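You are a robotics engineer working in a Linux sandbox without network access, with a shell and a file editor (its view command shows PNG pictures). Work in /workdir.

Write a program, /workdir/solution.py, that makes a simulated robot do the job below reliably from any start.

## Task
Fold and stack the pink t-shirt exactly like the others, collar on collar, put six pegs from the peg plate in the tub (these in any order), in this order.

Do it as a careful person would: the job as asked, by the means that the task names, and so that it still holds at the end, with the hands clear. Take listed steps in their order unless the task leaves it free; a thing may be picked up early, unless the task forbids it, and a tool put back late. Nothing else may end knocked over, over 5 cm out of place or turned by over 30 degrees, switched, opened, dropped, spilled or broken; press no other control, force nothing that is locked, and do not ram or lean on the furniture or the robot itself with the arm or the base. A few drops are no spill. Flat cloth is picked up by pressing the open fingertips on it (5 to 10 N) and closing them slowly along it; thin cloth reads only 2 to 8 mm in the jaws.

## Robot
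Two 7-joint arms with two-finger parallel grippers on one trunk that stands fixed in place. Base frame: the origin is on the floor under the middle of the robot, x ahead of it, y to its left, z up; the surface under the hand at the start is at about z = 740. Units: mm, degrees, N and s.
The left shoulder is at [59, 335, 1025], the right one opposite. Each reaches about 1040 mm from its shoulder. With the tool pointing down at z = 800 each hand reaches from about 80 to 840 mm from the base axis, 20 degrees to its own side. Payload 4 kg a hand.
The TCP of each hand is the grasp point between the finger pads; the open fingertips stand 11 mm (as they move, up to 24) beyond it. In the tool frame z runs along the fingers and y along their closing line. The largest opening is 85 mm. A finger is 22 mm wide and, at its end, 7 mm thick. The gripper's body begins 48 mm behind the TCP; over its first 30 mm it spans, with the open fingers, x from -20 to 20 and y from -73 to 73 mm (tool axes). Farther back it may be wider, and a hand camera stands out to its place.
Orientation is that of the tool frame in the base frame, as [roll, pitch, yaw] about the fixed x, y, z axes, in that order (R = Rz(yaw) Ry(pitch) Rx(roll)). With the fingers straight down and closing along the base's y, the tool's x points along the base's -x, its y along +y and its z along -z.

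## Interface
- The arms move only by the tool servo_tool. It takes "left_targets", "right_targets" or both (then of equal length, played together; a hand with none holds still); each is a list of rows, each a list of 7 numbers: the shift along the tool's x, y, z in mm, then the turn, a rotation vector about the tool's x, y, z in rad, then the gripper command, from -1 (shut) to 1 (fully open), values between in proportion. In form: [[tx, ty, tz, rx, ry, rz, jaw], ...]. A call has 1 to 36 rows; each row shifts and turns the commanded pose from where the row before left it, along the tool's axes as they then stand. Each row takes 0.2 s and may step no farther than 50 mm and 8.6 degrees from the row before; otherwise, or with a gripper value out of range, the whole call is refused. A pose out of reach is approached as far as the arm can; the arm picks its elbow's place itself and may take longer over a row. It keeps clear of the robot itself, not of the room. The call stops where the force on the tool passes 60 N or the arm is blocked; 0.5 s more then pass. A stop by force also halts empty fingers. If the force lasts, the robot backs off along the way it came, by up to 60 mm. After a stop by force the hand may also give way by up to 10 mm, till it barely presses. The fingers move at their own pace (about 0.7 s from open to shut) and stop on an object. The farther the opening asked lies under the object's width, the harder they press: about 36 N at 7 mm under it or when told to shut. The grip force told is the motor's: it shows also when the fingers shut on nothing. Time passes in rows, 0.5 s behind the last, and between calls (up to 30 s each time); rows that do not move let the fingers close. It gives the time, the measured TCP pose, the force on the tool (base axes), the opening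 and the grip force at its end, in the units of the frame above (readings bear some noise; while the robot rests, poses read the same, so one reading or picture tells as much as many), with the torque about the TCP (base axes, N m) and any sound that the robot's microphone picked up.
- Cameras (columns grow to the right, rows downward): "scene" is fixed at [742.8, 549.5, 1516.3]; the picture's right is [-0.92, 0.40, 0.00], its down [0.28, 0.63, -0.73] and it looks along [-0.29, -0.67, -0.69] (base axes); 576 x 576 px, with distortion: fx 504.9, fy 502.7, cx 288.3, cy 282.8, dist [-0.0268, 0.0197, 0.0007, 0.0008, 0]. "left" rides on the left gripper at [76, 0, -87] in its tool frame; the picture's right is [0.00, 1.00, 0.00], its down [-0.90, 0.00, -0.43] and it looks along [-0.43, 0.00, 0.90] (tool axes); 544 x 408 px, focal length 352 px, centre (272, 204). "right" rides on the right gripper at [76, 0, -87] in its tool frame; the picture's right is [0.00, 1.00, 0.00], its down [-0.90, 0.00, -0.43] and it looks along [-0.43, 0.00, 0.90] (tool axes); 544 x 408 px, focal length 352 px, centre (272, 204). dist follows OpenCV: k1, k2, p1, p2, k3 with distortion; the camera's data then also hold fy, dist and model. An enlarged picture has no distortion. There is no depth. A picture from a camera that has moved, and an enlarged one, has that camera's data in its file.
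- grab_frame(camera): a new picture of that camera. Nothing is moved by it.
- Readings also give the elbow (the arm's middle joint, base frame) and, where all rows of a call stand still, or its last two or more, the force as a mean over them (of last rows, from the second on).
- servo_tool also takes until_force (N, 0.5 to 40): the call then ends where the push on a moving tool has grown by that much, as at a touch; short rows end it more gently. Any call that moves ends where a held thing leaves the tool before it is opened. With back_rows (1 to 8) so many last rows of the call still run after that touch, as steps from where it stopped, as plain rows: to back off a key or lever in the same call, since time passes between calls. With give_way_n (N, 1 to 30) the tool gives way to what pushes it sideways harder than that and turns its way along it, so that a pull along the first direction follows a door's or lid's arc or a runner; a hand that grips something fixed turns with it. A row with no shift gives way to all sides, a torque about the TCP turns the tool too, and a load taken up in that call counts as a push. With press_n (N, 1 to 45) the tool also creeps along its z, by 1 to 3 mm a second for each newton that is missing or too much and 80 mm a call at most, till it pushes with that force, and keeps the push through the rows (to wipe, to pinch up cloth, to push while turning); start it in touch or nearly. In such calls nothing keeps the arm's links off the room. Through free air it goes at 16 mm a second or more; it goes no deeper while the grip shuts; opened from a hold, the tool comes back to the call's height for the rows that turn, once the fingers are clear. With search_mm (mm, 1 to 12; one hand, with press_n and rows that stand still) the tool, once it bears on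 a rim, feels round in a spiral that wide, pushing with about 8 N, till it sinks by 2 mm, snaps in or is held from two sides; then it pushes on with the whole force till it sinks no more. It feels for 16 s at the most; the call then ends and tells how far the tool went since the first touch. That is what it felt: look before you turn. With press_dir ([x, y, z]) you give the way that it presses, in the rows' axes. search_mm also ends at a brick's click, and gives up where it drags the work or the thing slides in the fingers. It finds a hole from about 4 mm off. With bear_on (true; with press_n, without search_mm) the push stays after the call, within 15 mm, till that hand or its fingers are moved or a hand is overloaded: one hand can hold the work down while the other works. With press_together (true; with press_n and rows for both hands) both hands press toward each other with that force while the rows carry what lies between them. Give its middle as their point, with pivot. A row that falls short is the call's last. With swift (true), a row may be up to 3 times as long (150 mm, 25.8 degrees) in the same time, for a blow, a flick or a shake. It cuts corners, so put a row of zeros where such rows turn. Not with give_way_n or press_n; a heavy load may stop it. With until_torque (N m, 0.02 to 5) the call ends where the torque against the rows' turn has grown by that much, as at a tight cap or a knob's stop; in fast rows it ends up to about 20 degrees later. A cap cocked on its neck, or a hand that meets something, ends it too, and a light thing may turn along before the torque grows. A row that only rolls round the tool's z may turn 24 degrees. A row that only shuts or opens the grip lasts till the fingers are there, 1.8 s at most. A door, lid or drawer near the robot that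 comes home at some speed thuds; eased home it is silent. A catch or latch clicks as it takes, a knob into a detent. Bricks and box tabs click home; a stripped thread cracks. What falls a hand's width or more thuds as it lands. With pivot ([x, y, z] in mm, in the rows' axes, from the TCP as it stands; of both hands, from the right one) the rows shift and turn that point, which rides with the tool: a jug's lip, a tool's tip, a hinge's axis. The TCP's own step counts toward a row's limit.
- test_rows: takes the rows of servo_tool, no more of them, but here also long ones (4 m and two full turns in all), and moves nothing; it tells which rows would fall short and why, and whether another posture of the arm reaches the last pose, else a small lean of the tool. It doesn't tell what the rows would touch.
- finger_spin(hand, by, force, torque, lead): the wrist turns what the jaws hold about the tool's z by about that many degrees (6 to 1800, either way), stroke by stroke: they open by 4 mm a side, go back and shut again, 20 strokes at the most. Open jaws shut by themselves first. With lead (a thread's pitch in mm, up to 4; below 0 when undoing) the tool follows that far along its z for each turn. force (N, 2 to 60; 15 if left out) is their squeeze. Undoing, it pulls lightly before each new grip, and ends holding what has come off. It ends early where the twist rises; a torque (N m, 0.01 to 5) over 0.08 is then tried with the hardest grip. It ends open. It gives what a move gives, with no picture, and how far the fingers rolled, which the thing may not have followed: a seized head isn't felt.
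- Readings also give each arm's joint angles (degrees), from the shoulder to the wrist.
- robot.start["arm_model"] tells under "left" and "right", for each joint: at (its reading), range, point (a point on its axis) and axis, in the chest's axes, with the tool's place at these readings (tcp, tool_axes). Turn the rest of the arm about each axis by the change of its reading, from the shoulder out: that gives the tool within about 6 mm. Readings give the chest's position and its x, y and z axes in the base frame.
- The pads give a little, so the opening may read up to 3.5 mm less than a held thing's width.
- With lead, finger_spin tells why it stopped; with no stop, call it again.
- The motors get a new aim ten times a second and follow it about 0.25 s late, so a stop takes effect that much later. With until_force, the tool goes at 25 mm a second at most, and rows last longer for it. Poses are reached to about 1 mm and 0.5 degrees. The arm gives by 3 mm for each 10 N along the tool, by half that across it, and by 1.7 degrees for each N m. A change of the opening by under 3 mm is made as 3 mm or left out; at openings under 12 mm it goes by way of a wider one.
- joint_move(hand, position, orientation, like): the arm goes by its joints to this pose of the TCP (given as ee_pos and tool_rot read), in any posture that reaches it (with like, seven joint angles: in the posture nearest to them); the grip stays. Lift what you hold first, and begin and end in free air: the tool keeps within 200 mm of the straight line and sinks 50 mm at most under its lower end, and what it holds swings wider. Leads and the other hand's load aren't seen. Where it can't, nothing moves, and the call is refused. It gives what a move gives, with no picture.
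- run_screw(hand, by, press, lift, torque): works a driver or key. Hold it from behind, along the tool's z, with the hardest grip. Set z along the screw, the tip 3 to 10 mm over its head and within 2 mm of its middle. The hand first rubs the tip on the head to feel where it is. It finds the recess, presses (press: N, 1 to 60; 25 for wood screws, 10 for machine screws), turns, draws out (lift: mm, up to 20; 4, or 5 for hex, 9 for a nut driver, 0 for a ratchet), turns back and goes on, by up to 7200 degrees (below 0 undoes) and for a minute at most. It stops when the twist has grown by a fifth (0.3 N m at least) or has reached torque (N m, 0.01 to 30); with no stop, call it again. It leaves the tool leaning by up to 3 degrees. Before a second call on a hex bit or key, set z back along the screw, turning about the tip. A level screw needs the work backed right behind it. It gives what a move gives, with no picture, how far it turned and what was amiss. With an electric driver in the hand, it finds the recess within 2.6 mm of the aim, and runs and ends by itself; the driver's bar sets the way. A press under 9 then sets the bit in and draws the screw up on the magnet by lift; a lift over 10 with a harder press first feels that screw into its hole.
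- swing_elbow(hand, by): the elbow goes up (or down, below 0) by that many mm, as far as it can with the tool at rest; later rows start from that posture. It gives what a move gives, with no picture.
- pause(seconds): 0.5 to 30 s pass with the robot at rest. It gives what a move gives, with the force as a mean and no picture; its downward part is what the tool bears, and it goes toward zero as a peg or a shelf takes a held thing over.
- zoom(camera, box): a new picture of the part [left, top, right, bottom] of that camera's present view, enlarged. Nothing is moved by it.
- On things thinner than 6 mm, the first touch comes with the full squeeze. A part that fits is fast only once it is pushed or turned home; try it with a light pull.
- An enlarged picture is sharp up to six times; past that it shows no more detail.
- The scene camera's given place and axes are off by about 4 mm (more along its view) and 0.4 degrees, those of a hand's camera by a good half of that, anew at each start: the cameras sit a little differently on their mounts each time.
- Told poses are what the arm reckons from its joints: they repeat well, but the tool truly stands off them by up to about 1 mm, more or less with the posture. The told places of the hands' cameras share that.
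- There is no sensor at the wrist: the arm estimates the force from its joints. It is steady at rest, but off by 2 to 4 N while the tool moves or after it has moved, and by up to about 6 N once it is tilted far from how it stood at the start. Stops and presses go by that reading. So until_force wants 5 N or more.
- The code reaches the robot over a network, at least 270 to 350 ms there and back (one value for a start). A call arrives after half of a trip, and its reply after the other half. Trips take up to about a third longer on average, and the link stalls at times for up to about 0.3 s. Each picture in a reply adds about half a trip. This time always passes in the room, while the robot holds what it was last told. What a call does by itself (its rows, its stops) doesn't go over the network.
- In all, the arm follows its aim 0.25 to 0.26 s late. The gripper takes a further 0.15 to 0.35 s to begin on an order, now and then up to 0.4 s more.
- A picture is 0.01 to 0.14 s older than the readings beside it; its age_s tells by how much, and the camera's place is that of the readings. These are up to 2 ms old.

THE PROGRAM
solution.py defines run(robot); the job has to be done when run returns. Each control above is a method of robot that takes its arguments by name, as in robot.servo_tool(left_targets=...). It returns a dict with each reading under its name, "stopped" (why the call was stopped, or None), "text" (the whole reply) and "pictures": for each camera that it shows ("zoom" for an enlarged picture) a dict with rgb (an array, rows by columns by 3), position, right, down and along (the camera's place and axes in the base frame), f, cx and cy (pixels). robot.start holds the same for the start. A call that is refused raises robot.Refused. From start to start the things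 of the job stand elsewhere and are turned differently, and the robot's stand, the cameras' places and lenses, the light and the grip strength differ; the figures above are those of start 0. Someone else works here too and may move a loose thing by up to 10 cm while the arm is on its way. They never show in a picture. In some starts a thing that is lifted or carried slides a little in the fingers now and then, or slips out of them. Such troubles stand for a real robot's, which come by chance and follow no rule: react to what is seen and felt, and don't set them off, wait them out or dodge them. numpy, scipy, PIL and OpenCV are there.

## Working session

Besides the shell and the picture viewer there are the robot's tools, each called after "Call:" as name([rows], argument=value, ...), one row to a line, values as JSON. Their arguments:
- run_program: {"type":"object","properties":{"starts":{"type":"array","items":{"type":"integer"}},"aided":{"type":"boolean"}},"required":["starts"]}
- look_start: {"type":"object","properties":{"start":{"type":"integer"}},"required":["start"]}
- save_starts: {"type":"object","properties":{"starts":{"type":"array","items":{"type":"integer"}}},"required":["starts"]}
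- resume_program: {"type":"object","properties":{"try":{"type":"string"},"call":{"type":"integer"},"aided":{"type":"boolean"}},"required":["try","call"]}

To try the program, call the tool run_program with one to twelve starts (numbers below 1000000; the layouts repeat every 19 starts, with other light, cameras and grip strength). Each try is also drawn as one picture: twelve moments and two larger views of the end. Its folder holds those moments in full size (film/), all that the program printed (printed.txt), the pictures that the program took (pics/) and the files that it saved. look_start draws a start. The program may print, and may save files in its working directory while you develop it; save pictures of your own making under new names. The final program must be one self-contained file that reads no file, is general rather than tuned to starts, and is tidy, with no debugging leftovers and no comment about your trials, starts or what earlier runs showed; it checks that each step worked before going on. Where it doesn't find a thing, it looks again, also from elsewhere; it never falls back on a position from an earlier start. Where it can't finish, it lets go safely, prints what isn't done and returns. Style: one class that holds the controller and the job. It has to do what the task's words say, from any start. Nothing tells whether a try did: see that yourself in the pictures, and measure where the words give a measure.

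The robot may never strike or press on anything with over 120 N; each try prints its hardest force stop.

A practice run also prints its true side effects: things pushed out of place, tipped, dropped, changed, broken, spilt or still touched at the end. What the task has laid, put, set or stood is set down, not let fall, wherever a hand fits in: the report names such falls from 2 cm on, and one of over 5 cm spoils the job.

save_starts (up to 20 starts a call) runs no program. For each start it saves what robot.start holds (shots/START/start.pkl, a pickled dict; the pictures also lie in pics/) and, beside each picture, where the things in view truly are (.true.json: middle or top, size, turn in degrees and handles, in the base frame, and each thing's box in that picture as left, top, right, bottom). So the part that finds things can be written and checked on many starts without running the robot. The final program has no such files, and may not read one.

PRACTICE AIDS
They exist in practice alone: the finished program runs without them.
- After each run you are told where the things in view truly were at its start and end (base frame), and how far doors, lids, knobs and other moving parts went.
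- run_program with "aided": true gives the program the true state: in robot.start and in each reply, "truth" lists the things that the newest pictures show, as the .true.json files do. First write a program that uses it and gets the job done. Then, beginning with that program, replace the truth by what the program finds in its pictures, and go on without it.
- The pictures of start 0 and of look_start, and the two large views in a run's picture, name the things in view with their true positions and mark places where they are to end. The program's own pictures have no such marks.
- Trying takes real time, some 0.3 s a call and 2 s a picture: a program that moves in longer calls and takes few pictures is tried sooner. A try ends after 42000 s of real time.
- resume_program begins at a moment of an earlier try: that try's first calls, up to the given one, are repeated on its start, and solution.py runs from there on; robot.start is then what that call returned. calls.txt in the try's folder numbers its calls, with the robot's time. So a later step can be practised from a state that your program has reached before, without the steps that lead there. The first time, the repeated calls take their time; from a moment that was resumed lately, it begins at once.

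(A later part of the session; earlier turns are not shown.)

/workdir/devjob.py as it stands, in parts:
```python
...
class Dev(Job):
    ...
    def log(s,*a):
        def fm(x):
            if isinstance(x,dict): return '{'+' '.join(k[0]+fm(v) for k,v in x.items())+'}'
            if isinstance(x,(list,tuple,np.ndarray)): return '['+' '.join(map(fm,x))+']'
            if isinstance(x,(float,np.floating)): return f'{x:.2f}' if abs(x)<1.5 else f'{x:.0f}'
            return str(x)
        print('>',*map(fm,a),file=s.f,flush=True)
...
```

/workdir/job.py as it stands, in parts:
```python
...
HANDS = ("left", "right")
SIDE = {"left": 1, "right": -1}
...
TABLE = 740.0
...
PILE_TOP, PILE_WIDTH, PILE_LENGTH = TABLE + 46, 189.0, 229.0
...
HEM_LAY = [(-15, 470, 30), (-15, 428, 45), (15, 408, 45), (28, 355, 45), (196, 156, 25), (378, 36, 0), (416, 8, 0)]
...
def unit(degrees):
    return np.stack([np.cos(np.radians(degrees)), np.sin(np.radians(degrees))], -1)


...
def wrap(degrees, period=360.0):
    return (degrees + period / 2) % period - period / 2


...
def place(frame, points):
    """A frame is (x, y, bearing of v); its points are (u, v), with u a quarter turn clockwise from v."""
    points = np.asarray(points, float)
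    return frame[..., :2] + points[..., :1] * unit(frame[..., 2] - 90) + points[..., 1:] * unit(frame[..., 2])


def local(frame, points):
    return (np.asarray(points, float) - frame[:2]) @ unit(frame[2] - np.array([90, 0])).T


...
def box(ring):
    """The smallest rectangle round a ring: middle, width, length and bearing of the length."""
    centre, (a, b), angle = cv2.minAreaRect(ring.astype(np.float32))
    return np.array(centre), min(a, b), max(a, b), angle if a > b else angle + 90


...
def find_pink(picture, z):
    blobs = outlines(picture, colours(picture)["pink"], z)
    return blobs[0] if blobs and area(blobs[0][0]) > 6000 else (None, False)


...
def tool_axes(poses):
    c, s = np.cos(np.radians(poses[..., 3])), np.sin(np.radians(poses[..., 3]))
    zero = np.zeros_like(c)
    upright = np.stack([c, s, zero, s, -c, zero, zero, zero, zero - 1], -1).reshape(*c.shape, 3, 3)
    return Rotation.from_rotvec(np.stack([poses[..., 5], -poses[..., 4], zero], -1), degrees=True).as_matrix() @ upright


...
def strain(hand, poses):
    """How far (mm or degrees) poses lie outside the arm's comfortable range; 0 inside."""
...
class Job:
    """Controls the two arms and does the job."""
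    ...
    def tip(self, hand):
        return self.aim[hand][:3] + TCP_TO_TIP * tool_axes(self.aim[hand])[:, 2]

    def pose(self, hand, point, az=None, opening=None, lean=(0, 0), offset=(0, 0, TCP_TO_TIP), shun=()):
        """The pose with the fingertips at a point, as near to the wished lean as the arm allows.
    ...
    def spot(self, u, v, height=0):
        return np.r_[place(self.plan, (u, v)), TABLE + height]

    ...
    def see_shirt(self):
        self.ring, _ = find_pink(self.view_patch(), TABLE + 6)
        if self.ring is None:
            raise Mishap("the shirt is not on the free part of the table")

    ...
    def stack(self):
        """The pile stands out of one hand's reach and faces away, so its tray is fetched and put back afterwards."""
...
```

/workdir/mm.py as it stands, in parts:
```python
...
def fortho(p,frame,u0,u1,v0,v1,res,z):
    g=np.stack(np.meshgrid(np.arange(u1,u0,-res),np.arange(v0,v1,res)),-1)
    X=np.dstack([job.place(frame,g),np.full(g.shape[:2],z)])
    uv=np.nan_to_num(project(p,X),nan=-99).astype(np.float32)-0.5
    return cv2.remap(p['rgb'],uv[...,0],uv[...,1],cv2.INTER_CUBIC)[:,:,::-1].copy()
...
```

View /workdir/tmp/v.png

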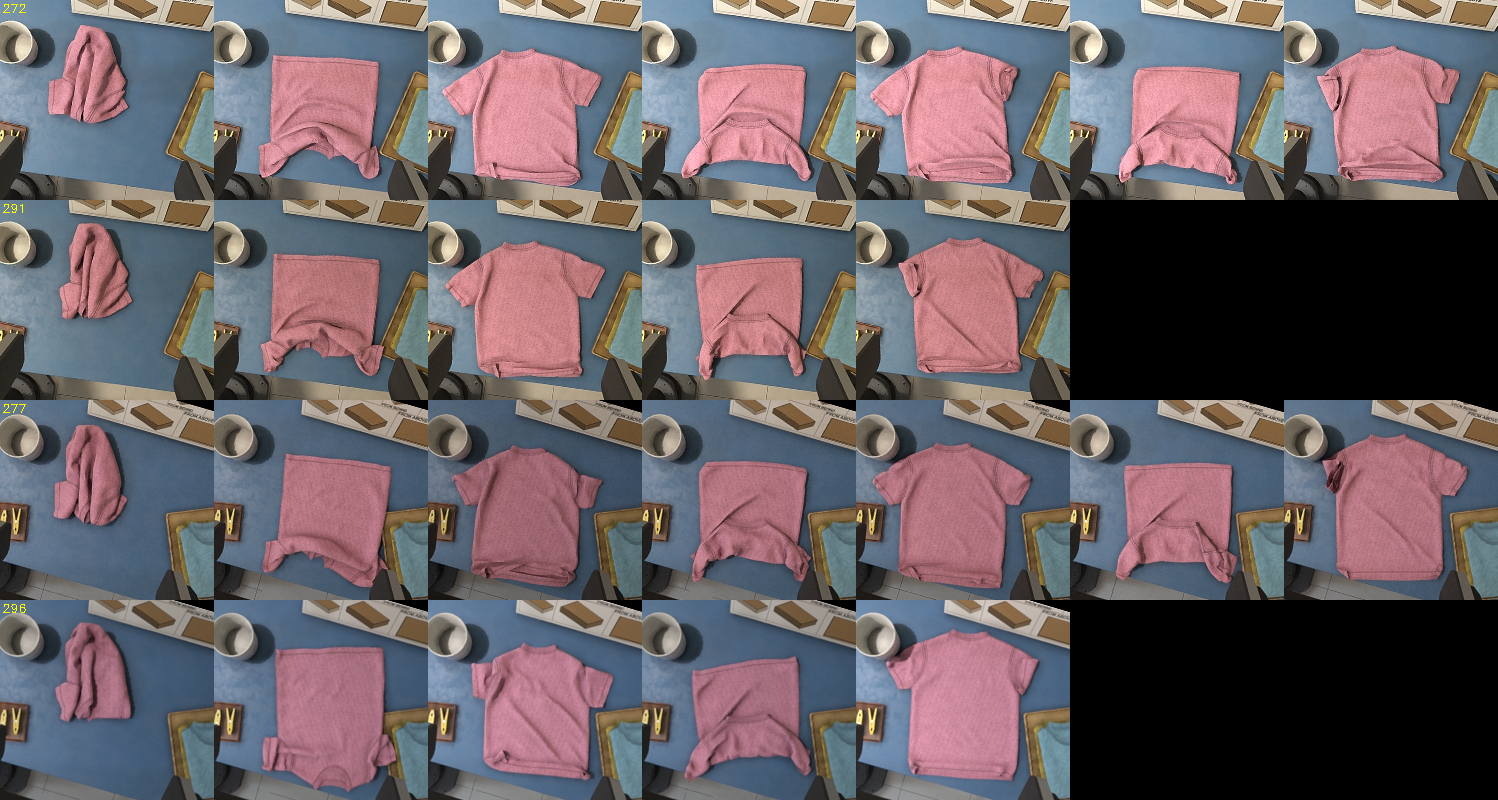

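```bash
cd /workdir && python3 - <<'EOF'
import sys,glob; sys.path.insert(0,'/workdir')
from mm import *
ims=[cv2.resize(pickle.load(open(f'runs/025_start272/p{k}_stack.pkl','rb'))['pic']['rgb'][:,:,::-1],(500,375),interpolation=cv2.INTER_AREA) for k in (22,25,26,27,28,31)]
cv2.imwrite('tmp/v.png',np.vstack([np.hstack(ims[:3]),np.hstack(ims[3:])]))
EOF
for s in 277 291 296; do grep -E "^> (tray|transfer|laid|packet|stacked)" runs/025_start$s/log.txt | cut -c1-120; echo; done
```

```text
> packet [616 -530 199] [185 223] in frame [-100 -0.51] [88 226]
> tray plans [215 230 255]
> tray [469 -896 23] [420 -804 23] grip right [-78 -90 0 -12] 3
> tray [421 -803 23] [420 -804 -160] grip right [-78 90 -12 4] 129
> tray [418 -803 -160] [360 -600 -160] grip right [-78 90 0 -12] 0.72
> packet [615 -530 199] [185 223] in frame [-100 0.03] [88 226]
> transfer [[62 95] [-68 94]] turn 2
> laid {l[-69 -15 -57] r[-69 -33 -13]}
> tray moved [-0.21 0.34 0.15]
> tray [359 -600 -161] [420 -804 -160] grip right [-78 90 0 -12] 0.75
> tray moved [-3 -1.23 -0.33]
> tray [417 -805 -160] [420 -804 23] grip right [-78 90 -12 4] 131
> tray moved [-0.61 0.21 -0.05]
> tray [419 -804 23] [469 -896 23] grip right [-78 -90 0 -12] 3
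> tray moved [-2 0.68 -0.28]
> stacked [463 -901 25] [[-4 -14] [2 16]] fill 0.90

> packet [702 -480 190] [182 238] in frame [-100 -3] [84 234]
> tray plans [354 409 417]
> tray [591 -813 -16] [468 -708 -16] grip right [-78 -90 36 12] 74
> tray [476 -722 -10] [468 -708 -170] grip right [-78 90 0 4] 43
> tray [469 -713 -170] [444 -540 -170] grip right [-78 90 0 -12] 3
> packet [703 -479 190] [182 239] in frame [-100 -4] [84 234]
> transfer [[61 100] [-67 83]] turn 2
> laid {l[-78 -15 -68] r[-78 -34 -7]}
> tray moved [0.10 0.31 0.20]
> tray [445 -539 -170] [468 -708 -170] grip right [-78 90 0 -12] 3
> tray moved [-0.30 0.76 0.41]
> tray [468 -707 -170] [468 -708 -16] grip right [-78 90 -12 -4] 33
> tray moved [1.12 -7 0.21]
> tray [469 -715 -15] [591 -813 -16] grip right [-78 -90 36 12] 74
> tray moved [1.13 3 -1.13]
> stacked [585 -811 -15] [[7 -5] [4 19]] fill 0.85

> packet [633 -550 193] [189 229] in frame [-103 -0.31] [87 229]
> tray plans [189 213 227]
> tray [472 -896 23] [420 -828 23] grip right [-78 -90 0 -12] 3
> tray [425 -828 23] [420 -828 -170] grip right [-78 90 -12 4] 178
> tray [417 -831 -170] [360 -576 -170] grip right [-78 90 0 -12] 2
> packet [633 -550 193] [188 230] in frame [-103 -0.94] [87 229]
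> transfer [[63 96] [-70 95]] turn -2
> laid {l[-69 -15 -57] r[-79 -34 -7]}
> tray moved [1.20 0.33 -0.37]
> tray [357 -578 -171] [420 -828 -170] grip right [-78 90 0 -12] 2
> tray moved [-3 0.42 0.23]
> tray [417 -828 -170] [420 -828 23] grip right [-78 90 -12 4] 171
> tray moved [2 -2 -0.50]
> tray [422 -830 23] [472 -896 23] grip right [-78 -90 0 -12] 3
> tray moved [0.14 2 -0.70]
> stacked [467 -901 24] [[4 -11] [4 14]] fill 0.88
```

View /workdir/tmp/v.png

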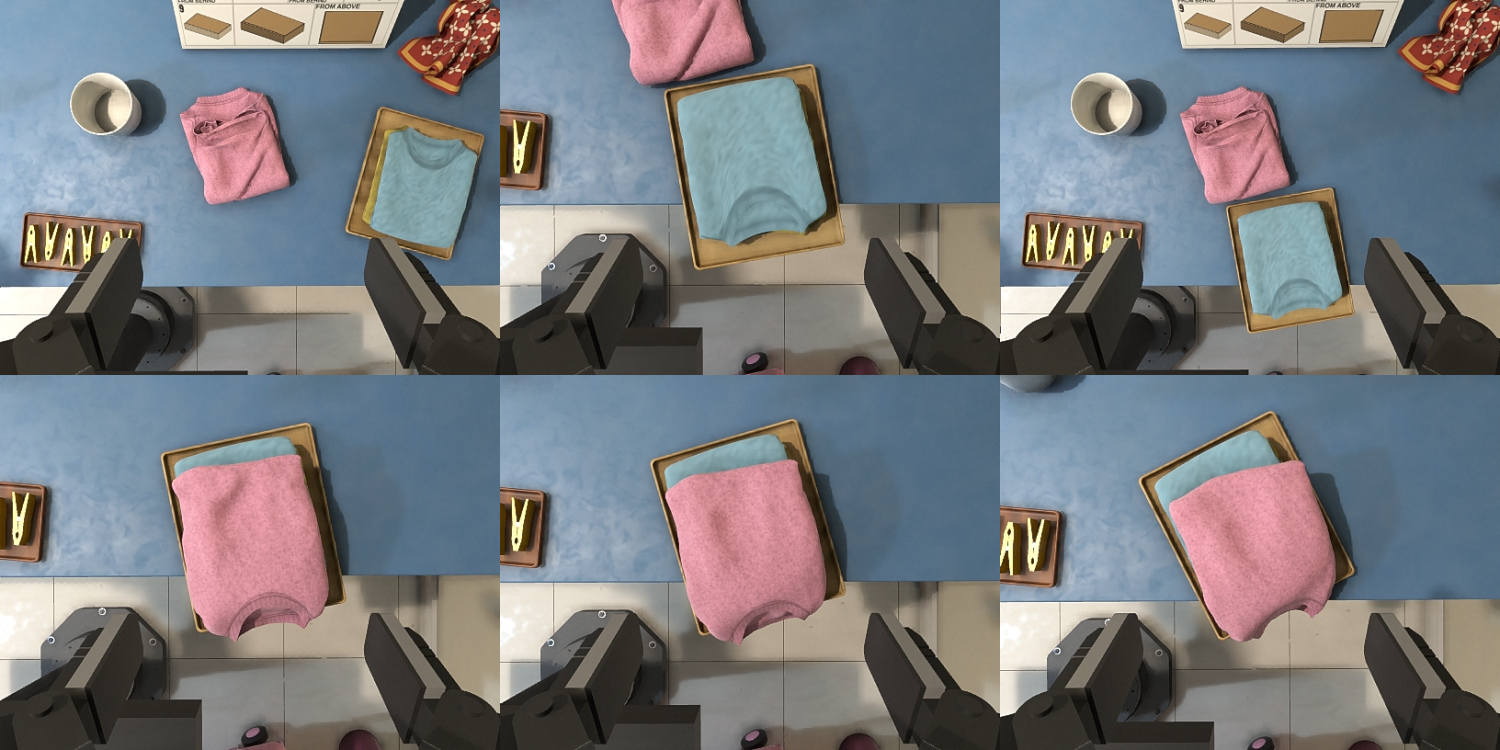

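```bash
cd /workdir && PER=2 B='(-260,260,-40,480)' python3 mm.py 025 'see_shirt:-1,fold_sleeve:0,fold_sleeve:-1,stack:1' 2.6 266 281 289 291 293 297 302 268; for s in 266 268 276 277 281 289 291 293 296 297 302; do echo $s $(grep -E "^> (edges|sleeve tip)" runs/025_start$s/log.txt | sed -n '2,3p;5,6p' | cut -c3- | sed 's/sleeve tip//; s/edges/E/'); done
```

```text
266 [191 143] held 160 148 line 88 E [89 91 89 83 76] [-233 117] held -202 123 line 88 E [101 100 98 97 94]
268 [233 136] held 201 135 line 88 E [88 87 87 85 81] [-225 118] held -194 124 line 89 E [82 82 79 76 67]
276 [221 148] held 190 154 line 88 E [85 88 88 87 80] [-221 138] held -190 144 line 89 E [83 81 81 80 71]
277 [194 88] held 164 83 line 88 E [84 82 80 76 68] [-232 132] held -201 133 line 93 E [91 91 89 87 94]
281 [231 140] held 200 139 line 88 E [91 93 92 97 90] [-234 141] held -204 147 line 87 E [87 89 89 87 90]
289 [231 142] held 200 148 line 88 E [92 93 90 88 79] [-246 106] held -215 112 line 87 E [85 82 76 72 61]
291 [190 96] held 158 93 line 88 E [86 84 85 82 75] [-237 135] held -194 137 line 91 E [96 95 95 97 95]
293 [198 88] held 166 87 line 88 E [89 86 80 78 76] [-234 134] held -203 140 line 91 E [96 94 95 95 95]
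296 [223 143] held 192 149 line 88 E [82 83 82 79 78] [-210 101] held -178 98 line 92 E [97 94 93 88 87]
297 [195 125] held 164 123 line 88 E [88 91 95 94 100] [-244 124] held -213 130 line 87 E [89 86 84 86 88]
302 [218 164] held 187 169 line 88 E [85 90 93 95 88] [-230 118] held -199 124 line 88 E [86 88 86 85 80]
```

View /workdir/tmp/v.png

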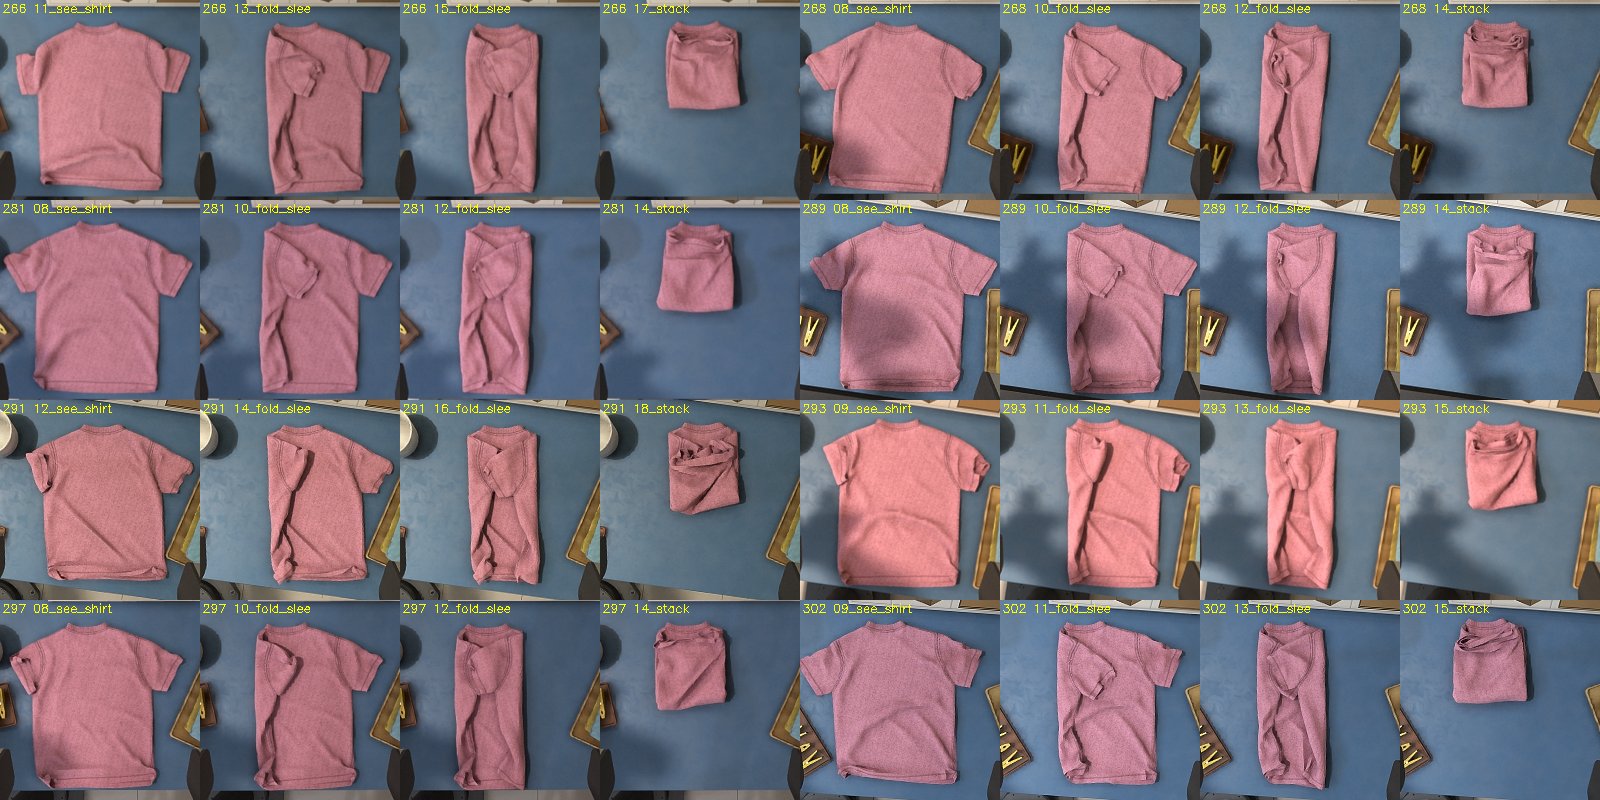

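```bash
cd /workdir && cat > tmp/skew.py <<'EOF'
import sys,glob,re; sys.path.insert(0,'/workdir')
from mm import *
from job import *
for r in sorted(glob.glob('runs/02[05]_start*')+glob.glob('runs/02[6-9]_start*')):
    if sys.argv[1:] and not any(a in r for a in sys.argv[1:]): continue
    L=open(r+'/log.txt').read().split('\n'); t=[l for l in L if l.startswith('> transfer')]
    if not t: continue
    h=np.array([float(x) for x in re.findall(r'-?[\d.]+',t[-1])])
    D=[pickle.load(open(f,'rb')) for f in sorted(glob.glob(r+'/p*stack.pkl'))]
    pk=[d for d in D if 'see_packet' in d['stage']][-1]; st=[d for d in D if 'see_stack' in d['stage']][0]
    ring,_=find_pink(pk['pic'],TABLE+6); c,_,_,al=box(ring); dyaw=wrap(al-pk['frame'][2],90)
    o=local(pk['frame'],ring); sh=o[(o[:,1]>40)&(o[:,1]<90),0]; fo=o[o[:,1]>o[:,1].max()-45,0]
    pf=np.r_[c,pk['frame'][2]+dyaw]; hw=local(pk['frame'],place(pf,h[:4].reshape(2,2)))
    ring,_=find_pink(st['pic'],PILE_TOP+18); o2=local(st['pile'],ring); a=o2[(o2[:,1]>50)&(o2[:,1]<90),0]; b=o2[(o2[:,1]<-50)&(o2[:,1]>-90),0]
    print(r[5:],'dv box %4.0f dv shirt %4.0f dyaw %4.1f | shoulders %4.0f foldmid %4.0f heldmid %4.0f | after: collar end %4.0f fold end %4.0f'%(h[1]-h[3],hw[0,1]-hw[1,1],dyaw,(sh.max()+sh.min())/2,(fo.max()+fo.min())/2,hw[:,0].mean(),(a.max()+a.min())/2 if len(a) else 99,(b.max()+b.min())/2 if len(b) else 99))
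EOF
python3 tmp/skew.py
```

```text
020_start228 dv box   -5 dv shirt   -4 dyaw  0.6 | shoulders    5 foldmid   -4 heldmid   -7 | after: collar end   -1 fold end   -2
020_start229 dv box   12 dv shirt    2 dyaw -4.6 | shoulders   -7 foldmid    1 heldmid   -1 | after: collar end  -11 fold end   -5
020_start230 dv box    6 dv shirt    3 dyaw -1.5 | shoulders  -10 foldmid   -6 heldmid   -9 | after: collar end  -15 fold end    2
020_start232 dv box    2 dv shirt   14 dyaw  5.4 | shoulders   -2 foldmid  -14 heldmid  -18 | after: collar end    0 fold end    2
020_start233 dv box    6 dv shirt    0 dyaw -2.7 | shoulders  -12 foldmid   -4 heldmid   -7 | after: collar end   -2 fold end    7
020_start234 dv box    3 dv shirt    2 dyaw -0.5 | shoulders   -3 foldmid   -6 heldmid   -9 | after: collar end  -16 fold end    4
020_start235 dv box    5 dv shirt    9 dyaw  1.7 | shoulders   -7 foldmid  -12 heldmid  -17 | after: collar end  -11 fold end   -1
020_start238 dv box   -1 dv shirt    2 dyaw  1.5 | shoulders    4 foldmid   -2 heldmid   -5 | after: collar end   -7 fold end   -4
020_start239 dv box    6 dv shirt    2 dyaw -1.8 | shoulders   -6 foldmid   -4 heldmid   -7 | after: collar end   -4 fold end    0
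020_start243 dv box    4 dv shirt   -0 dyaw -1.8 | shoulders   -5 foldmid   -1 heldmid   -3 | after: collar end   -5 fold end    3
020_start253 dv box    1 dv shirt   -0 dyaw -0.5 | shoulders   -4 foldmid   -2 heldmid   -5 | after: collar end    2 fold end    2
020_start258 dv box    9 dv shirt   -6 dyaw -7.5 | shoulders   -9 foldmid    4 heldmid    4 | after: collar end  -13 fold end   -4
025_start266 dv box   -3 dv shirt    2 dyaw  2.1 | shoulders   -5 foldmid  -10 heldmid  -13 | after: collar end   -0 fold end    8
025_start268 dv box    1 dv shirt    6 dyaw  2.5 | shoulders    3 foldmid   -2 heldmid   -7 | after: collar end    0 fold end    3
025_start272 dv box   -4 dv shirt    9 dyaw  5.8 | shoulders   14 foldmid   -1 heldmid   -5 | after: collar end    4 fold end    2
025_start276 dv box    4 dv shirt    4 dyaw  0.1 | shoulders   -1 foldmid   -2 heldmid   -6 | after: collar end   -0 fold end    4
025_start277 dv box    1 dv shirt    6 dyaw  2.3 | shoulders   -1 foldmid   -7 heldmid  -11 | after: collar end    3 fold end    6
025_start281 dv box    8 dv shirt    3 dyaw -1.8 | shoulders    1 foldmid    4 heldmid    0 | after: collar end   -1 fold end    4
025_start289 dv box   10 dv shirt   10 dyaw -0.2 | shoulders    6 foldmid    6 heldmid    2 | after: collar end   -7 fold end    5
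025_start291 dv box   17 dv shirt   19 dyaw  0.8 | shoulders   -7 foldmid   -9 heldmid  -12 | after: collar end   -9 fold end    7
025_start293 dv box   11 dv shirt   18 dyaw  3.4 | shoulders   -3 foldmid  -14 heldmid  -19 | after: collar end  -15 fold end   -3
025_start296 dv box    1 dv shirt   -1 dyaw -0.9 | shoulders  -12 foldmid   -8 heldmid  -10 | after: collar end   -1 fold end    8
025_start297 dv box   14 dv shirt   15 dyaw  0.3 | shoulders   -2 foldmid   -2 heldmid   -4 | after: collar end   -6 fold end    5
025_start302 dv box    0 dv shirt   -1 dyaw -0.4 | shoulders    3 foldmid    6 heldmid    4 | after: collar end   -6 fold end   -2
```

```bash
cd /workdir && python3 - <<'EOF'
import sys,glob; sys.path.insert(0,'/workdir')
from mm import *
cols=[]
for s in (302,266,289,276):
    D=[pickle.load(open(f,'rb')) for f in sorted(glob.glob(f'runs/025_start{s}/p*.pkl'))]
    pk=[d for d in D if 'see_packet' in d['stage']][-1]; st=[d for d in D if 'see_stack' in d['stage']][0]
    a=fortho(pk['pic'],pk['frame'],-140,140,-25,265,0.8,750)[:,::-1].copy(); cv2.line(a,(175,0),(175,20),(0,255,255),1)
    b=fortho(st['pic'],st['pile']+[0,0,180],-140,140,-150,140,0.8,804)
    c=cv2.resize(D[-1]['pic']['rgb'][:,:,::-1],(350,350),interpolation=cv2.INTER_AREA)
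    cv2.putText(a,str(s)+' mirrored',(2,12),0,.4,(0,255,255),1); cols.append(np.vstack([a,b,c]))
cv2.imwrite('tmp/v.png',np.hstack(cols))
EOF
grep -E "^> (half|transfer|laid)|transfer" runs/025_start302/log.txt | cut -c1-200
```

```text
> half left 54 401 96 0
> half right -52 420 78 0
108 2938 t309.6 se stack.transfer.pinch_nea.pinch |l 592 -230 848 F 1 1 0 o46.4 J 36 -36 25 34 |r 602 -375 849 F 0 1 0 o46.4 J -12 -5 -5 -73 
109 2965 t313.1 se stack.transfer.pinch_nea.pinch |l 592 -230 785 F 2 1 -1 o46.4 J 35 -37 28 33 |r 602 -375 786 F 0 2 -1 o46.4 J -12 -4 -6 -71 
110 3268 t322.0 se stack.transfer.pinch_nea.pinch |l 596 -230 772 F 2 2 8 o9.7 J 34 -37 28 33 |r 606 -375 771 F 0 2 13 o7.2 J -12 -4 -6 -71 
> transfer [[64 90] [-69 90]] turn -4
111 3452 t328.0 se stack.transfer       |l 276 -440 1056 F 0 0 -2 o9.4 J 62 -37 26 8 |r 274 -589 1057 F 1 2 0 o6.8 J -48 8 -5 -32 
112 3556 t331.4 se stack.transfer       |l 522 -426 824 F -1 -2 0 o9.4 J 37 -53 18 45 |r 533 -580 823 F -2 5 1 o6.8 J -22 7 1 -62 
> laid {l[-89 -3 -49] r[-89 -31 7]}
113 3613 t334.2 se stack.transfer.let_go |l 543 -419 894 F 0 1 1 o24.1 J 35 -58 19 46 |r 552 -588 895 F -1 1 0 o23.8 J -24 6 -1 -60 
```

View /workdir/tmp/v.png

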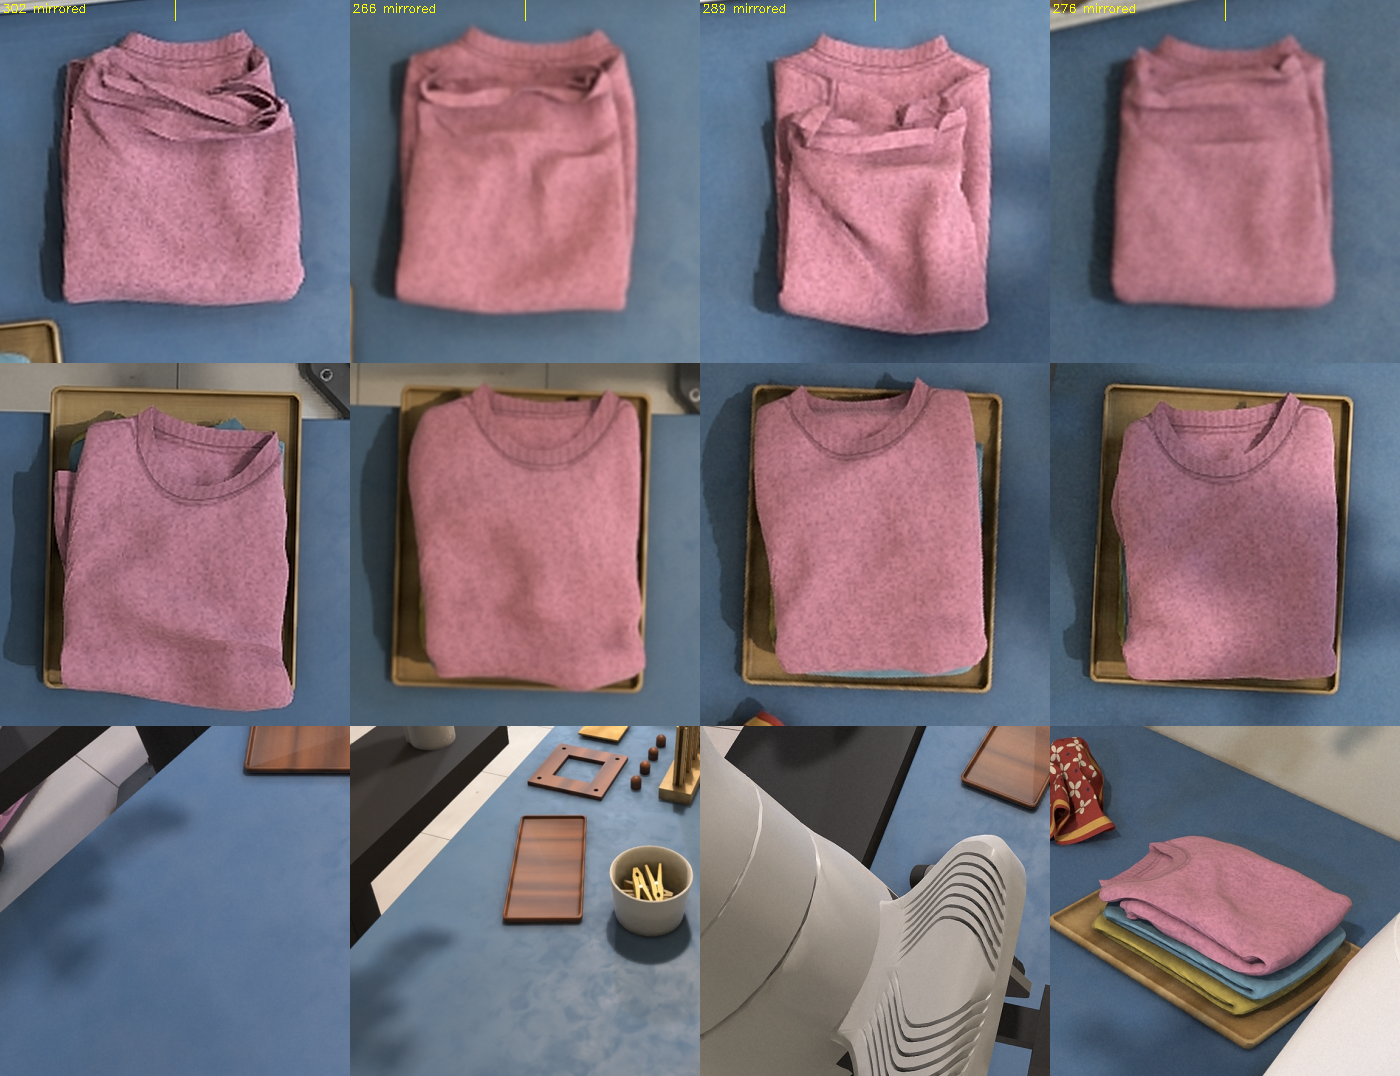

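```bash
cd /workdir && sed -n '58,82p' runs/025_start272/log.txt | cut -c1-210; python3 - <<'EOF'
import sys,glob; sys.path.insert(0,'/workdir')
from mm import *
from job import *
for s in (272,291,277,296,281,266,302):
    d=pickle.load(open(sorted(glob.glob(f'runs/025_start{s}/p*see_shirt.pkl'))[0],'rb')); print(s,d['plan'].round())
    j=Job.__new__(Job); j.plan=d['plan']; j.aim={h:np.zeros(7) for h in HANDS}
    if s in(272,277,281):
      for v,hh,le in HEM_LAY:
        o=[]
        for h,az in (('left',-127),('right',-37)):
            p=j.pose(h,j.spot(SIDE[h]*140,v,hh),az,0,-le*unit(j.plan[2])); o+=[p[:3].round(),p[4:6].round(),strain(h,p[None]).round()]
        print('  ',v,hh,*o)
EOF
```

```text
> touch {l[-3 24 -1.34] r[26 7 4]} 25
 52 1576 t144.0 se spread_by.pinch      |l 608 -211 849 F -2 1 -1 o40.0 J 48 -13 33 -61 |r 710 -644 848 F 0 0 -1 o40.0 J -33 -20 13 50 
 53 1582 t147.4 se spread_by.pinch      |l 608 -211 786 F -2 1 0 o40.0 J 48 -13 36 -65 |r 710 -644 785 F -2 0 1 o40.0 J -34 -22 16 49 
 54 1652 t151.2 se spread_by.pinch      |l 607 -222 767 F 0 0 4 o2.9 J 48 -12 36 -66 |r 708 -636 768 F -2 2 7 o3.8 J -34 -22 16 48 
 55 1718 t154.0 se spread_by.lay_with_  |l 673 -254 1174 F 0 0 0 o2.9 J 49 -10 40 -59 |r 732 -657 1180 F 0 -2 -2 o3.8 J -42 -30 5 52 
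 56 1739 t155.1 se spread_by.lay_with_  |l 672 -254 1174 F 0 1 0 o2.9 J 49 -10 40 -59 |r 732 -657 1179 F -2 1 0 o3.8 J -42 -30 5 52 
> spread 400 [-0.20 1.40 0.10] [-2 1.00 0.10]
 57 1854 t159.9 se spread_by.lay_with_  |l 394 -354 778 F -1 0 0 o2.9 J 61 -21 26 -70 |r 437 -644 777 F 1 1 1 o3.8 J -50 -16 17 51 
 58 1895 t162.1 se spread_by.lay_with_.let_go |l 372 -338 841 F 0 1 -1 o39.7 J 60 -21 25 -72 |r 421 -666 842 F -1 2 0 o40.0 J -55 -20 16 56 
 59 1901 t163.6 se see_shirt.alone      |l 372 -338 919 F -1 1 -1 o40.0 J 59 -22 23 -71 |r 421 -666 920 F -2 0 0 o40.0 J -56 -21 13 58 
 60 1908 t168.0 se see_shirt.alone      |l 432 259 1152 F 0 1 0 o85.1 J 6 -8 4 -14 |r 553 -470 1307 F 0 1 0 o85.1 J -35 -27 3 12 
 61 PIC p11_see_shirt 
> touch {l[-37 38 -29] r[-127 10 13]} 50
 62 1918 t174.3 se turn_over.pinch      |l 674 -338 846 F -1 0 -1 o40.3 J 49 -7 40 -42 |r 728 -608 849 F 0 0 -1 o40.0 J -30 0 -16 -96 
 63 1924 t178.4 se turn_over.pinch      |l 673 -340 784 F 0 1 -1 o40.3 J 50 -4 43 -48 |r 728 -608 786 F 1 -1 0 o40.0 J -30 0 -16 -93 
 64 1969 t181.5 se turn_over.pinch      |l 667 -348 766 F -1 1 3 o5.1 J 51 -2 44 -50 |r 721 -603 768 F -1 1 7 o3.2 J -30 0 -17 -92 
 65 2051 t186.3 se turn_over.lay_with_  |l 804 -308 1209 F 1 1 -1 o4.8 J 51 22 80 -2 |r 841 -561 1226 F 0 1 -1 o3.2 J -25 -15 -1 -18 
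 66 2077 t187.9 se turn_over.lay_with_  |l 800 -293 1213 F -1 -3 -1 o4.8 J 46 2 74 23 |r 844 -576 1226 F -2 5 1 o3.2 J -24 -13 1 -18 
> spread 276 [-0.70 -3 -1.30] [-2 5 0.70]
 67 2173 t193.2 se turn_over.lay_with_  |l 395 -361 775 F 1 -3 2 o3.5 J 55 -35 35 52 |r 434 -636 772 F -1 3 0 o3.2 J -45 -8 10 -6 
 68 2205 t196.0 se turn_over.lay_with_.let_go |l 374 -344 836 F 1 0 -1 o39.7 J 54 -35 34 49 |r 419 -659 835 F 0 0 -1 o40.3 J -49 -10 8 -1 
 69 2207 t197.4 se see_shirt.alone      |l 373 -345 919 F -1 0 -1 o39.7 J 56 -35 32 53 |r 419 -658 920 F 0 -2 -2 o40.0 J -49 -10 6 0 
 70 2215 t202.8 se see_shirt.alone      |l 432 259 1153 F 1 0 0 o85.1 J 7 -7 4 -14 |r 554 -469 1306 F 0 0 -1 o85.1 J -35 -25 3 13 
 71 PIC p12_see_shirt 
> fit [-59 54 7] 14 15 2
272 [ 828. -444.  188.]
   -15 470 [ 802. -292. 1213.] [ 74. -40.] [0.] [ 844. -578. 1225.] [50. -8.] [0.]
   -15 428 [ 802. -293. 1172.] [ 73. -34.] [0.] [ 844. -581. 1184.] [49.  2.] [0.]
   15 408 [ 772. -298. 1154.] [ 69. -30.] [0.] [ 816. -587. 1165.] [45.  6.] [0.]
   28 355 [ 759. -302. 1103.] [ 69. -22.] [0.] [ 803. -589. 1112.] [45.  6.] [0.]
   196 156 [ 600. -328.  915.] [ 37. -13.] [0.] [ 643. -611.  918.] [25.  3.] [0.]
   378 36 [ 431. -353.  799.] [  8. -12.] [0.] [ 473. -635.  800.] [0. 0.] [0.]
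   416 8 [ 395. -358.  772.] [  4. -12.] [0.] [ 436. -641.  772.] [0. 0.] [0.]
291 [ 836. -452.  188.]
277 [ 740. -500.  196.]
   -15 470 [ 696. -349. 1217.] [ 61. -40.] [0.] [ 776. -629. 1227.] [45. -4.] [0.]
   -15 428 [ 695. -351. 1175.] [ 67. -32.] [0.] [ 775. -635. 1184.] [47. 12.] [0.]
   15 408 [ 666. -361. 1155.] [ 67. -28.] [0.] [ 748. -643. 1165.] [43. 12.] [0.]
   28 355 [ 654. -365. 1104.] [ 63. -24.] [0.] [ 735. -647. 1112.] [43. 12.] [0.]
   196 156 [ 500. -411.  915.] [ 32. -21.] [0.] [ 580. -691.  918.] [24.  7.] [0.]
   378 36 [ 335. -460.  798.] [  8. -24.] [0.] [ 415. -739.  800.] [0. 0.] [0.]
   416 8 [ 298. -470.  770.] [  8. -24.] [0.] [ 379. -749.  772.] [0. 0.] [0.]
296 [ 740. -500.  196.]
281 [ 796. -204.  180.]
   -15 470 [ 791.  -61. 1224.] [54. -8.] [0.] [ 796. -344. 1229.] [38. -0.] [0.]
   -15 428 [ 792.  -63. 1183.] [53. -4.] [0.] [ 794. -344. 1185.] [45. -0.] [0.]
   15 408 [ 763.  -64. 1164.] [49. -0.] [0.] [ 764. -344. 1165.] [45. -0.] [0.]
   28 355 [ 751.  -64. 1112.] [45. -0.] [0.] [ 751. -344. 1112.] [45. -0.] [0.]
   196 156 [590. -64. 918.] [25. -0.] [0.] [ 590. -344.  918.] [25. -0.] [0.]
   378 36 [418. -64. 800.] [0. 0.] [0.] [ 418. -344.  800.] [0. 0.] [0.]
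   416 8 [380. -64. 772.] [0. 0.] [0.] [ 380. -344.  772.] [0. 0.] [0.]
266 [ 748. -324.  180.]
302 [ 804. -316.  184.]
```

```bash
cd /workdir && cat > tmp/hem.py <<'EOF'
import sys,glob,re; sys.path.insert(0,'/workdir')
from mm import *
from job import *
num=lambda s:np.array([float(x) for x in re.findall(r'-?\d+\.?\d*',s)])
for r in sorted(glob.glob('runs/0*_start*')):
    if not any(a in r for a in sys.argv[1:]): continue
    L=open(r+'/log.txt').read().split('\n')
    for i,l in enumerate(L):
        if l.startswith('> touch') and 'turn_over' in L[i+1]:
            name=[x for x in L[:i] if ' PIC ' in x][-1].split()[2]; d=pickle.load(open(f'{r}/{name}.pkl','rb')); plan=d['plan']; ring,_=find_pink(d['pic'],TABLE+6); o=local(plan,ring)
            t=num(l); ln=L[i+3].split('|'); out=[]
            for k,h in enumerate(HANDS):
                p=np.r_[num(ln[1+k])[:3],t[3*k:3*k+3],0]; tip=local(plan,(p[:3]+24*tool_axes(p)[:,2])[:2])
                v0=o[np.abs(o[:,0]-tip[0])<10,1].min(); u0=(SIDE[h]*o[np.abs(o[:,1]-v0-45)<12,0]).max(); out+=[tip[0],tip[1],u0-SIDE[h]*tip[0],tip[1]-v0]
            sp=[x for x in L[i:] if x.startswith('> spread')][0]; f=num([x for x in L[i:] if x.startswith('> fit')][0]); lf=local(plan,plan[:2]+f[:2])
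            print(r[5:].replace('start',''),'cost %3.0f L at %4.0f %4.0f in %3.0f %3.0f R at %4.0f %4.0f in %3.0f %3.0f'%(t[-1],*out),'span',sp.split()[2],'-> neck %4.0f %4.0f yaw %3.0f misfit %2.0f %2.0f'%(*lf,f[2],f[4],f[5]))
EOF
python3 tmp/hem.py 025_ 020_
```

```text
020_228 cost  33 L at   83   73 in  32  12 R at -187  119 in  22  22 span 284 -> neck    8   -8 yaw  -1 misfit  4  4
020_229 cost  29 L at  117   79 in  31  14 R at -155  102 in  23  21 span 284 -> neck  -12   -2 yaw  -2 misfit  3  5
020_230 cost  29 L at  117   80 in  30  11 R at -153  110 in  22  23 span 278 -> neck   -0    6 yaw  -1 misfit  4  5
020_232 cost  23 L at  137   90 in  22  19 R at -137   78 in  27  21 span 284 -> neck   -0    4 yaw  -1 misfit  4  2
020_233 cost  24 L at  130   89 in  22  18 R at -144   87 in  22  19 span 284 -> neck   -4   10 yaw  -1 misfit  3  2
020_234 cost  87 L at   84  100 in  37  21 R at -176  106 in  25  11 span 271 -> neck   21   32 yaw   4 misfit 11  2
020_235 cost  23 L at  129   87 in  25  21 R at -146   98 in  24  23 span 284 -> neck    2    1 yaw  -0 misfit  5  3
020_238 cost  23 L at   96  103 in  26  19 R at -176  133 in  22  22 span 284 -> neck   21   13 yaw   2 misfit  6  6
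020_239 cost 119 L at  102  120 in  53  50 R at -136   59 in  32  11 span 245 -> neck   14   66 yaw   2 misfit 24  3
020_239 cost  60 L at  111  110 in  30  21 R at -159  120 in  23  31 span 278 -> neck   -5   18 yaw  -2 misfit  8  6
020_243 cost  32 L at  127   89 in  27  14 R at -140   91 in  25  20 span 284 -> neck    4   -6 yaw  -1 misfit  6 10
020_253 cost  88 L at   96  102 in  37  25 R at -161   87 in  28   9 span 272 -> neck  -24   13 yaw  -1 misfit 14  7
020_253 cost  55 L at  136  144 in  35  22 R at -119  110 in  29  11 span 273 -> neck   -4    6 yaw  -0 misfit  6  6
020_258 cost  55 L at   76  101 in  33  19 R at -190  148 in  16  26 span 278 -> neck  -21   10 yaw  -4 misfit  7  5
025_266 cost  30 L at  129   89 in  26  13 R at -143   86 in  22  17 span 278 -> neck   -0   14 yaw  -0 misfit  4  4
025_268 cost  29 L at   89   96 in  32  13 R at -176  128 in  21  20 span 284 -> neck    4   18 yaw  -4 misfit  6  2
025_272 cost  90 L at  104  103 in  43  27 R at -145  103 in  27  13 span 274 -> neck   46   52 yaw   4 misfit 15  4
025_272 cost  50 L at  105  134 in  47  21 R at -138  123 in  32  17 span 276 -> neck   62   51 yaw   7 misfit 15  2
025_272 cost  50 L at   92  130 in  40  18 R at -159  138 in  29  17 span 276 -> neck   30   45 yaw   5 misfit 15  4
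025_272 cost  44 L at  130  135 in  37  18 R at -128  130 in  26  18 span 284 -> neck   24   35 yaw   3 misfit 11  7
025_276 cost  23 L at  122   91 in  24  19 R at -154  108 in  23  22 span 284 -> neck   19    4 yaw   1 misfit  3  4
025_277 cost  92 L at   75   98 in  37  25 R at -174  140 in  35  40 span 271 -> neck   21   48 yaw  -2 misfit 14  2
025_277 cost  48 L at  102  118 in  48  25 R at -151  133 in  22  24 span 270 -> neck   31   34 yaw  -1 misfit  7  3
025_277 cost  48 L at  125  129 in  34  23 R at -142  123 in  23  22 span 276 -> neck   10   11 yaw   1 misfit  3  1
025_281 cost  32 L at  133   81 in  28  13 R at -140   87 in  24  21 span 284 -> neck    3   14 yaw  -1 misfit  4  2
025_289 cost  23 L at  133   80 in  22  20 R at -141   83 in  25  20 span 284 -> neck   -9   16 yaw  -1 misfit  4  2
025_291 cost  91 L at  102  100 in  42  28 R at -150   98 in  27  12 span 267 -> neck   39   28 yaw   4 misfit 13  5
025_291 cost  71 L at  130  117 in  30  14 R at -133   94 in  28  12 span 273 -> neck    1   20 yaw   1 misfit 14  2
025_293 cost  25 L at   70   91 in  36  17 R at -195  143 in  19  24 span 284 -> neck    2    6 yaw  -1 misfit  3  3
025_296 cost 128 L at   80  105 in  58  50 R at -160   61 in  29  10 span 245 -> neck  -19   40 yaw  -2 misfit 18  3
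025_296 cost  37 L at  142  135 in  28  17 R at -131  103 in  18  23 span 284 -> neck  -16   -3 yaw  -2 misfit  3  2
025_297 cost  29 L at   83   84 in  48  16 R at -168  107 in  24  20 span 273 -> neck   30   11 yaw   1 misfit  6  7
025_302 cost  39 L at   83   72 in  25   8 R at -201  115 in  13  19 span 278 -> neck   28    5 yaw   3 misfit  9  9
```

```bash
cd /workdir && grep -h "^> peg \[" runs/02[05]_start*/log.txt | awk '{print int($NF)}' | sort -n | uniq -c | tr '\n' ';'; echo; grep -l MISHAP runs/02[05]_start*/log.txt; for r in runs/025_start*; do echo -n "${r:14} "; grep -c "held thing" $r/log.txt | tr '\n' ' '; grep "^> tub" $r/log.txt | awk '{printf "%s%s ",$3,$4}'; echo; done; grep -h "held thing" runs/025_start*/log.txt | cut -c1-60,150-260 | head -20; grep -h -i "sound" runs/02[05]_start*/log.txt | cut -c1-50,130-250 | head
```

```text
     10 0;     15 1;     50 2;     39 3;     21 4;      4 5;      1 9;      4 10;
runs/020_start243/log.txt
266 0 [64220] [63715] [64117] [64216] [64213] [64112] 
268 0 [59616] [58813] [59112] [5928] [5909] [5908] 
272 0 [738-192] [736-197] [738-194] [739-195] [738-195] [738-195] 
276 0 [553427] [552419] [557423] [559422] [559422] [559422] 
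277 0 [636-279] [634-283] [635-281] [638-282] [638-282] [638-282] 
281 0 [690132] [685130] [689133] [689133] [690134] [690134] 
289 0 [535312] [531307] [534310] [536307] [535307] [535307] 
291 0 [741-194] [741-199] [745-194] [748-196] [747-199] [746-198] 
293 0 [640147] [632143] [632142] [633141] [634144] [634145] 
296 0 [638-279] [637-284] [638-279] [639-278] [639-282] [641-282] 
297 0 [593-9] [592-15] [593-11] [595-11] [595-13] [595-13] 
302 0 [70363] [69960] [70264] [70263] [70362] [70262] 
```

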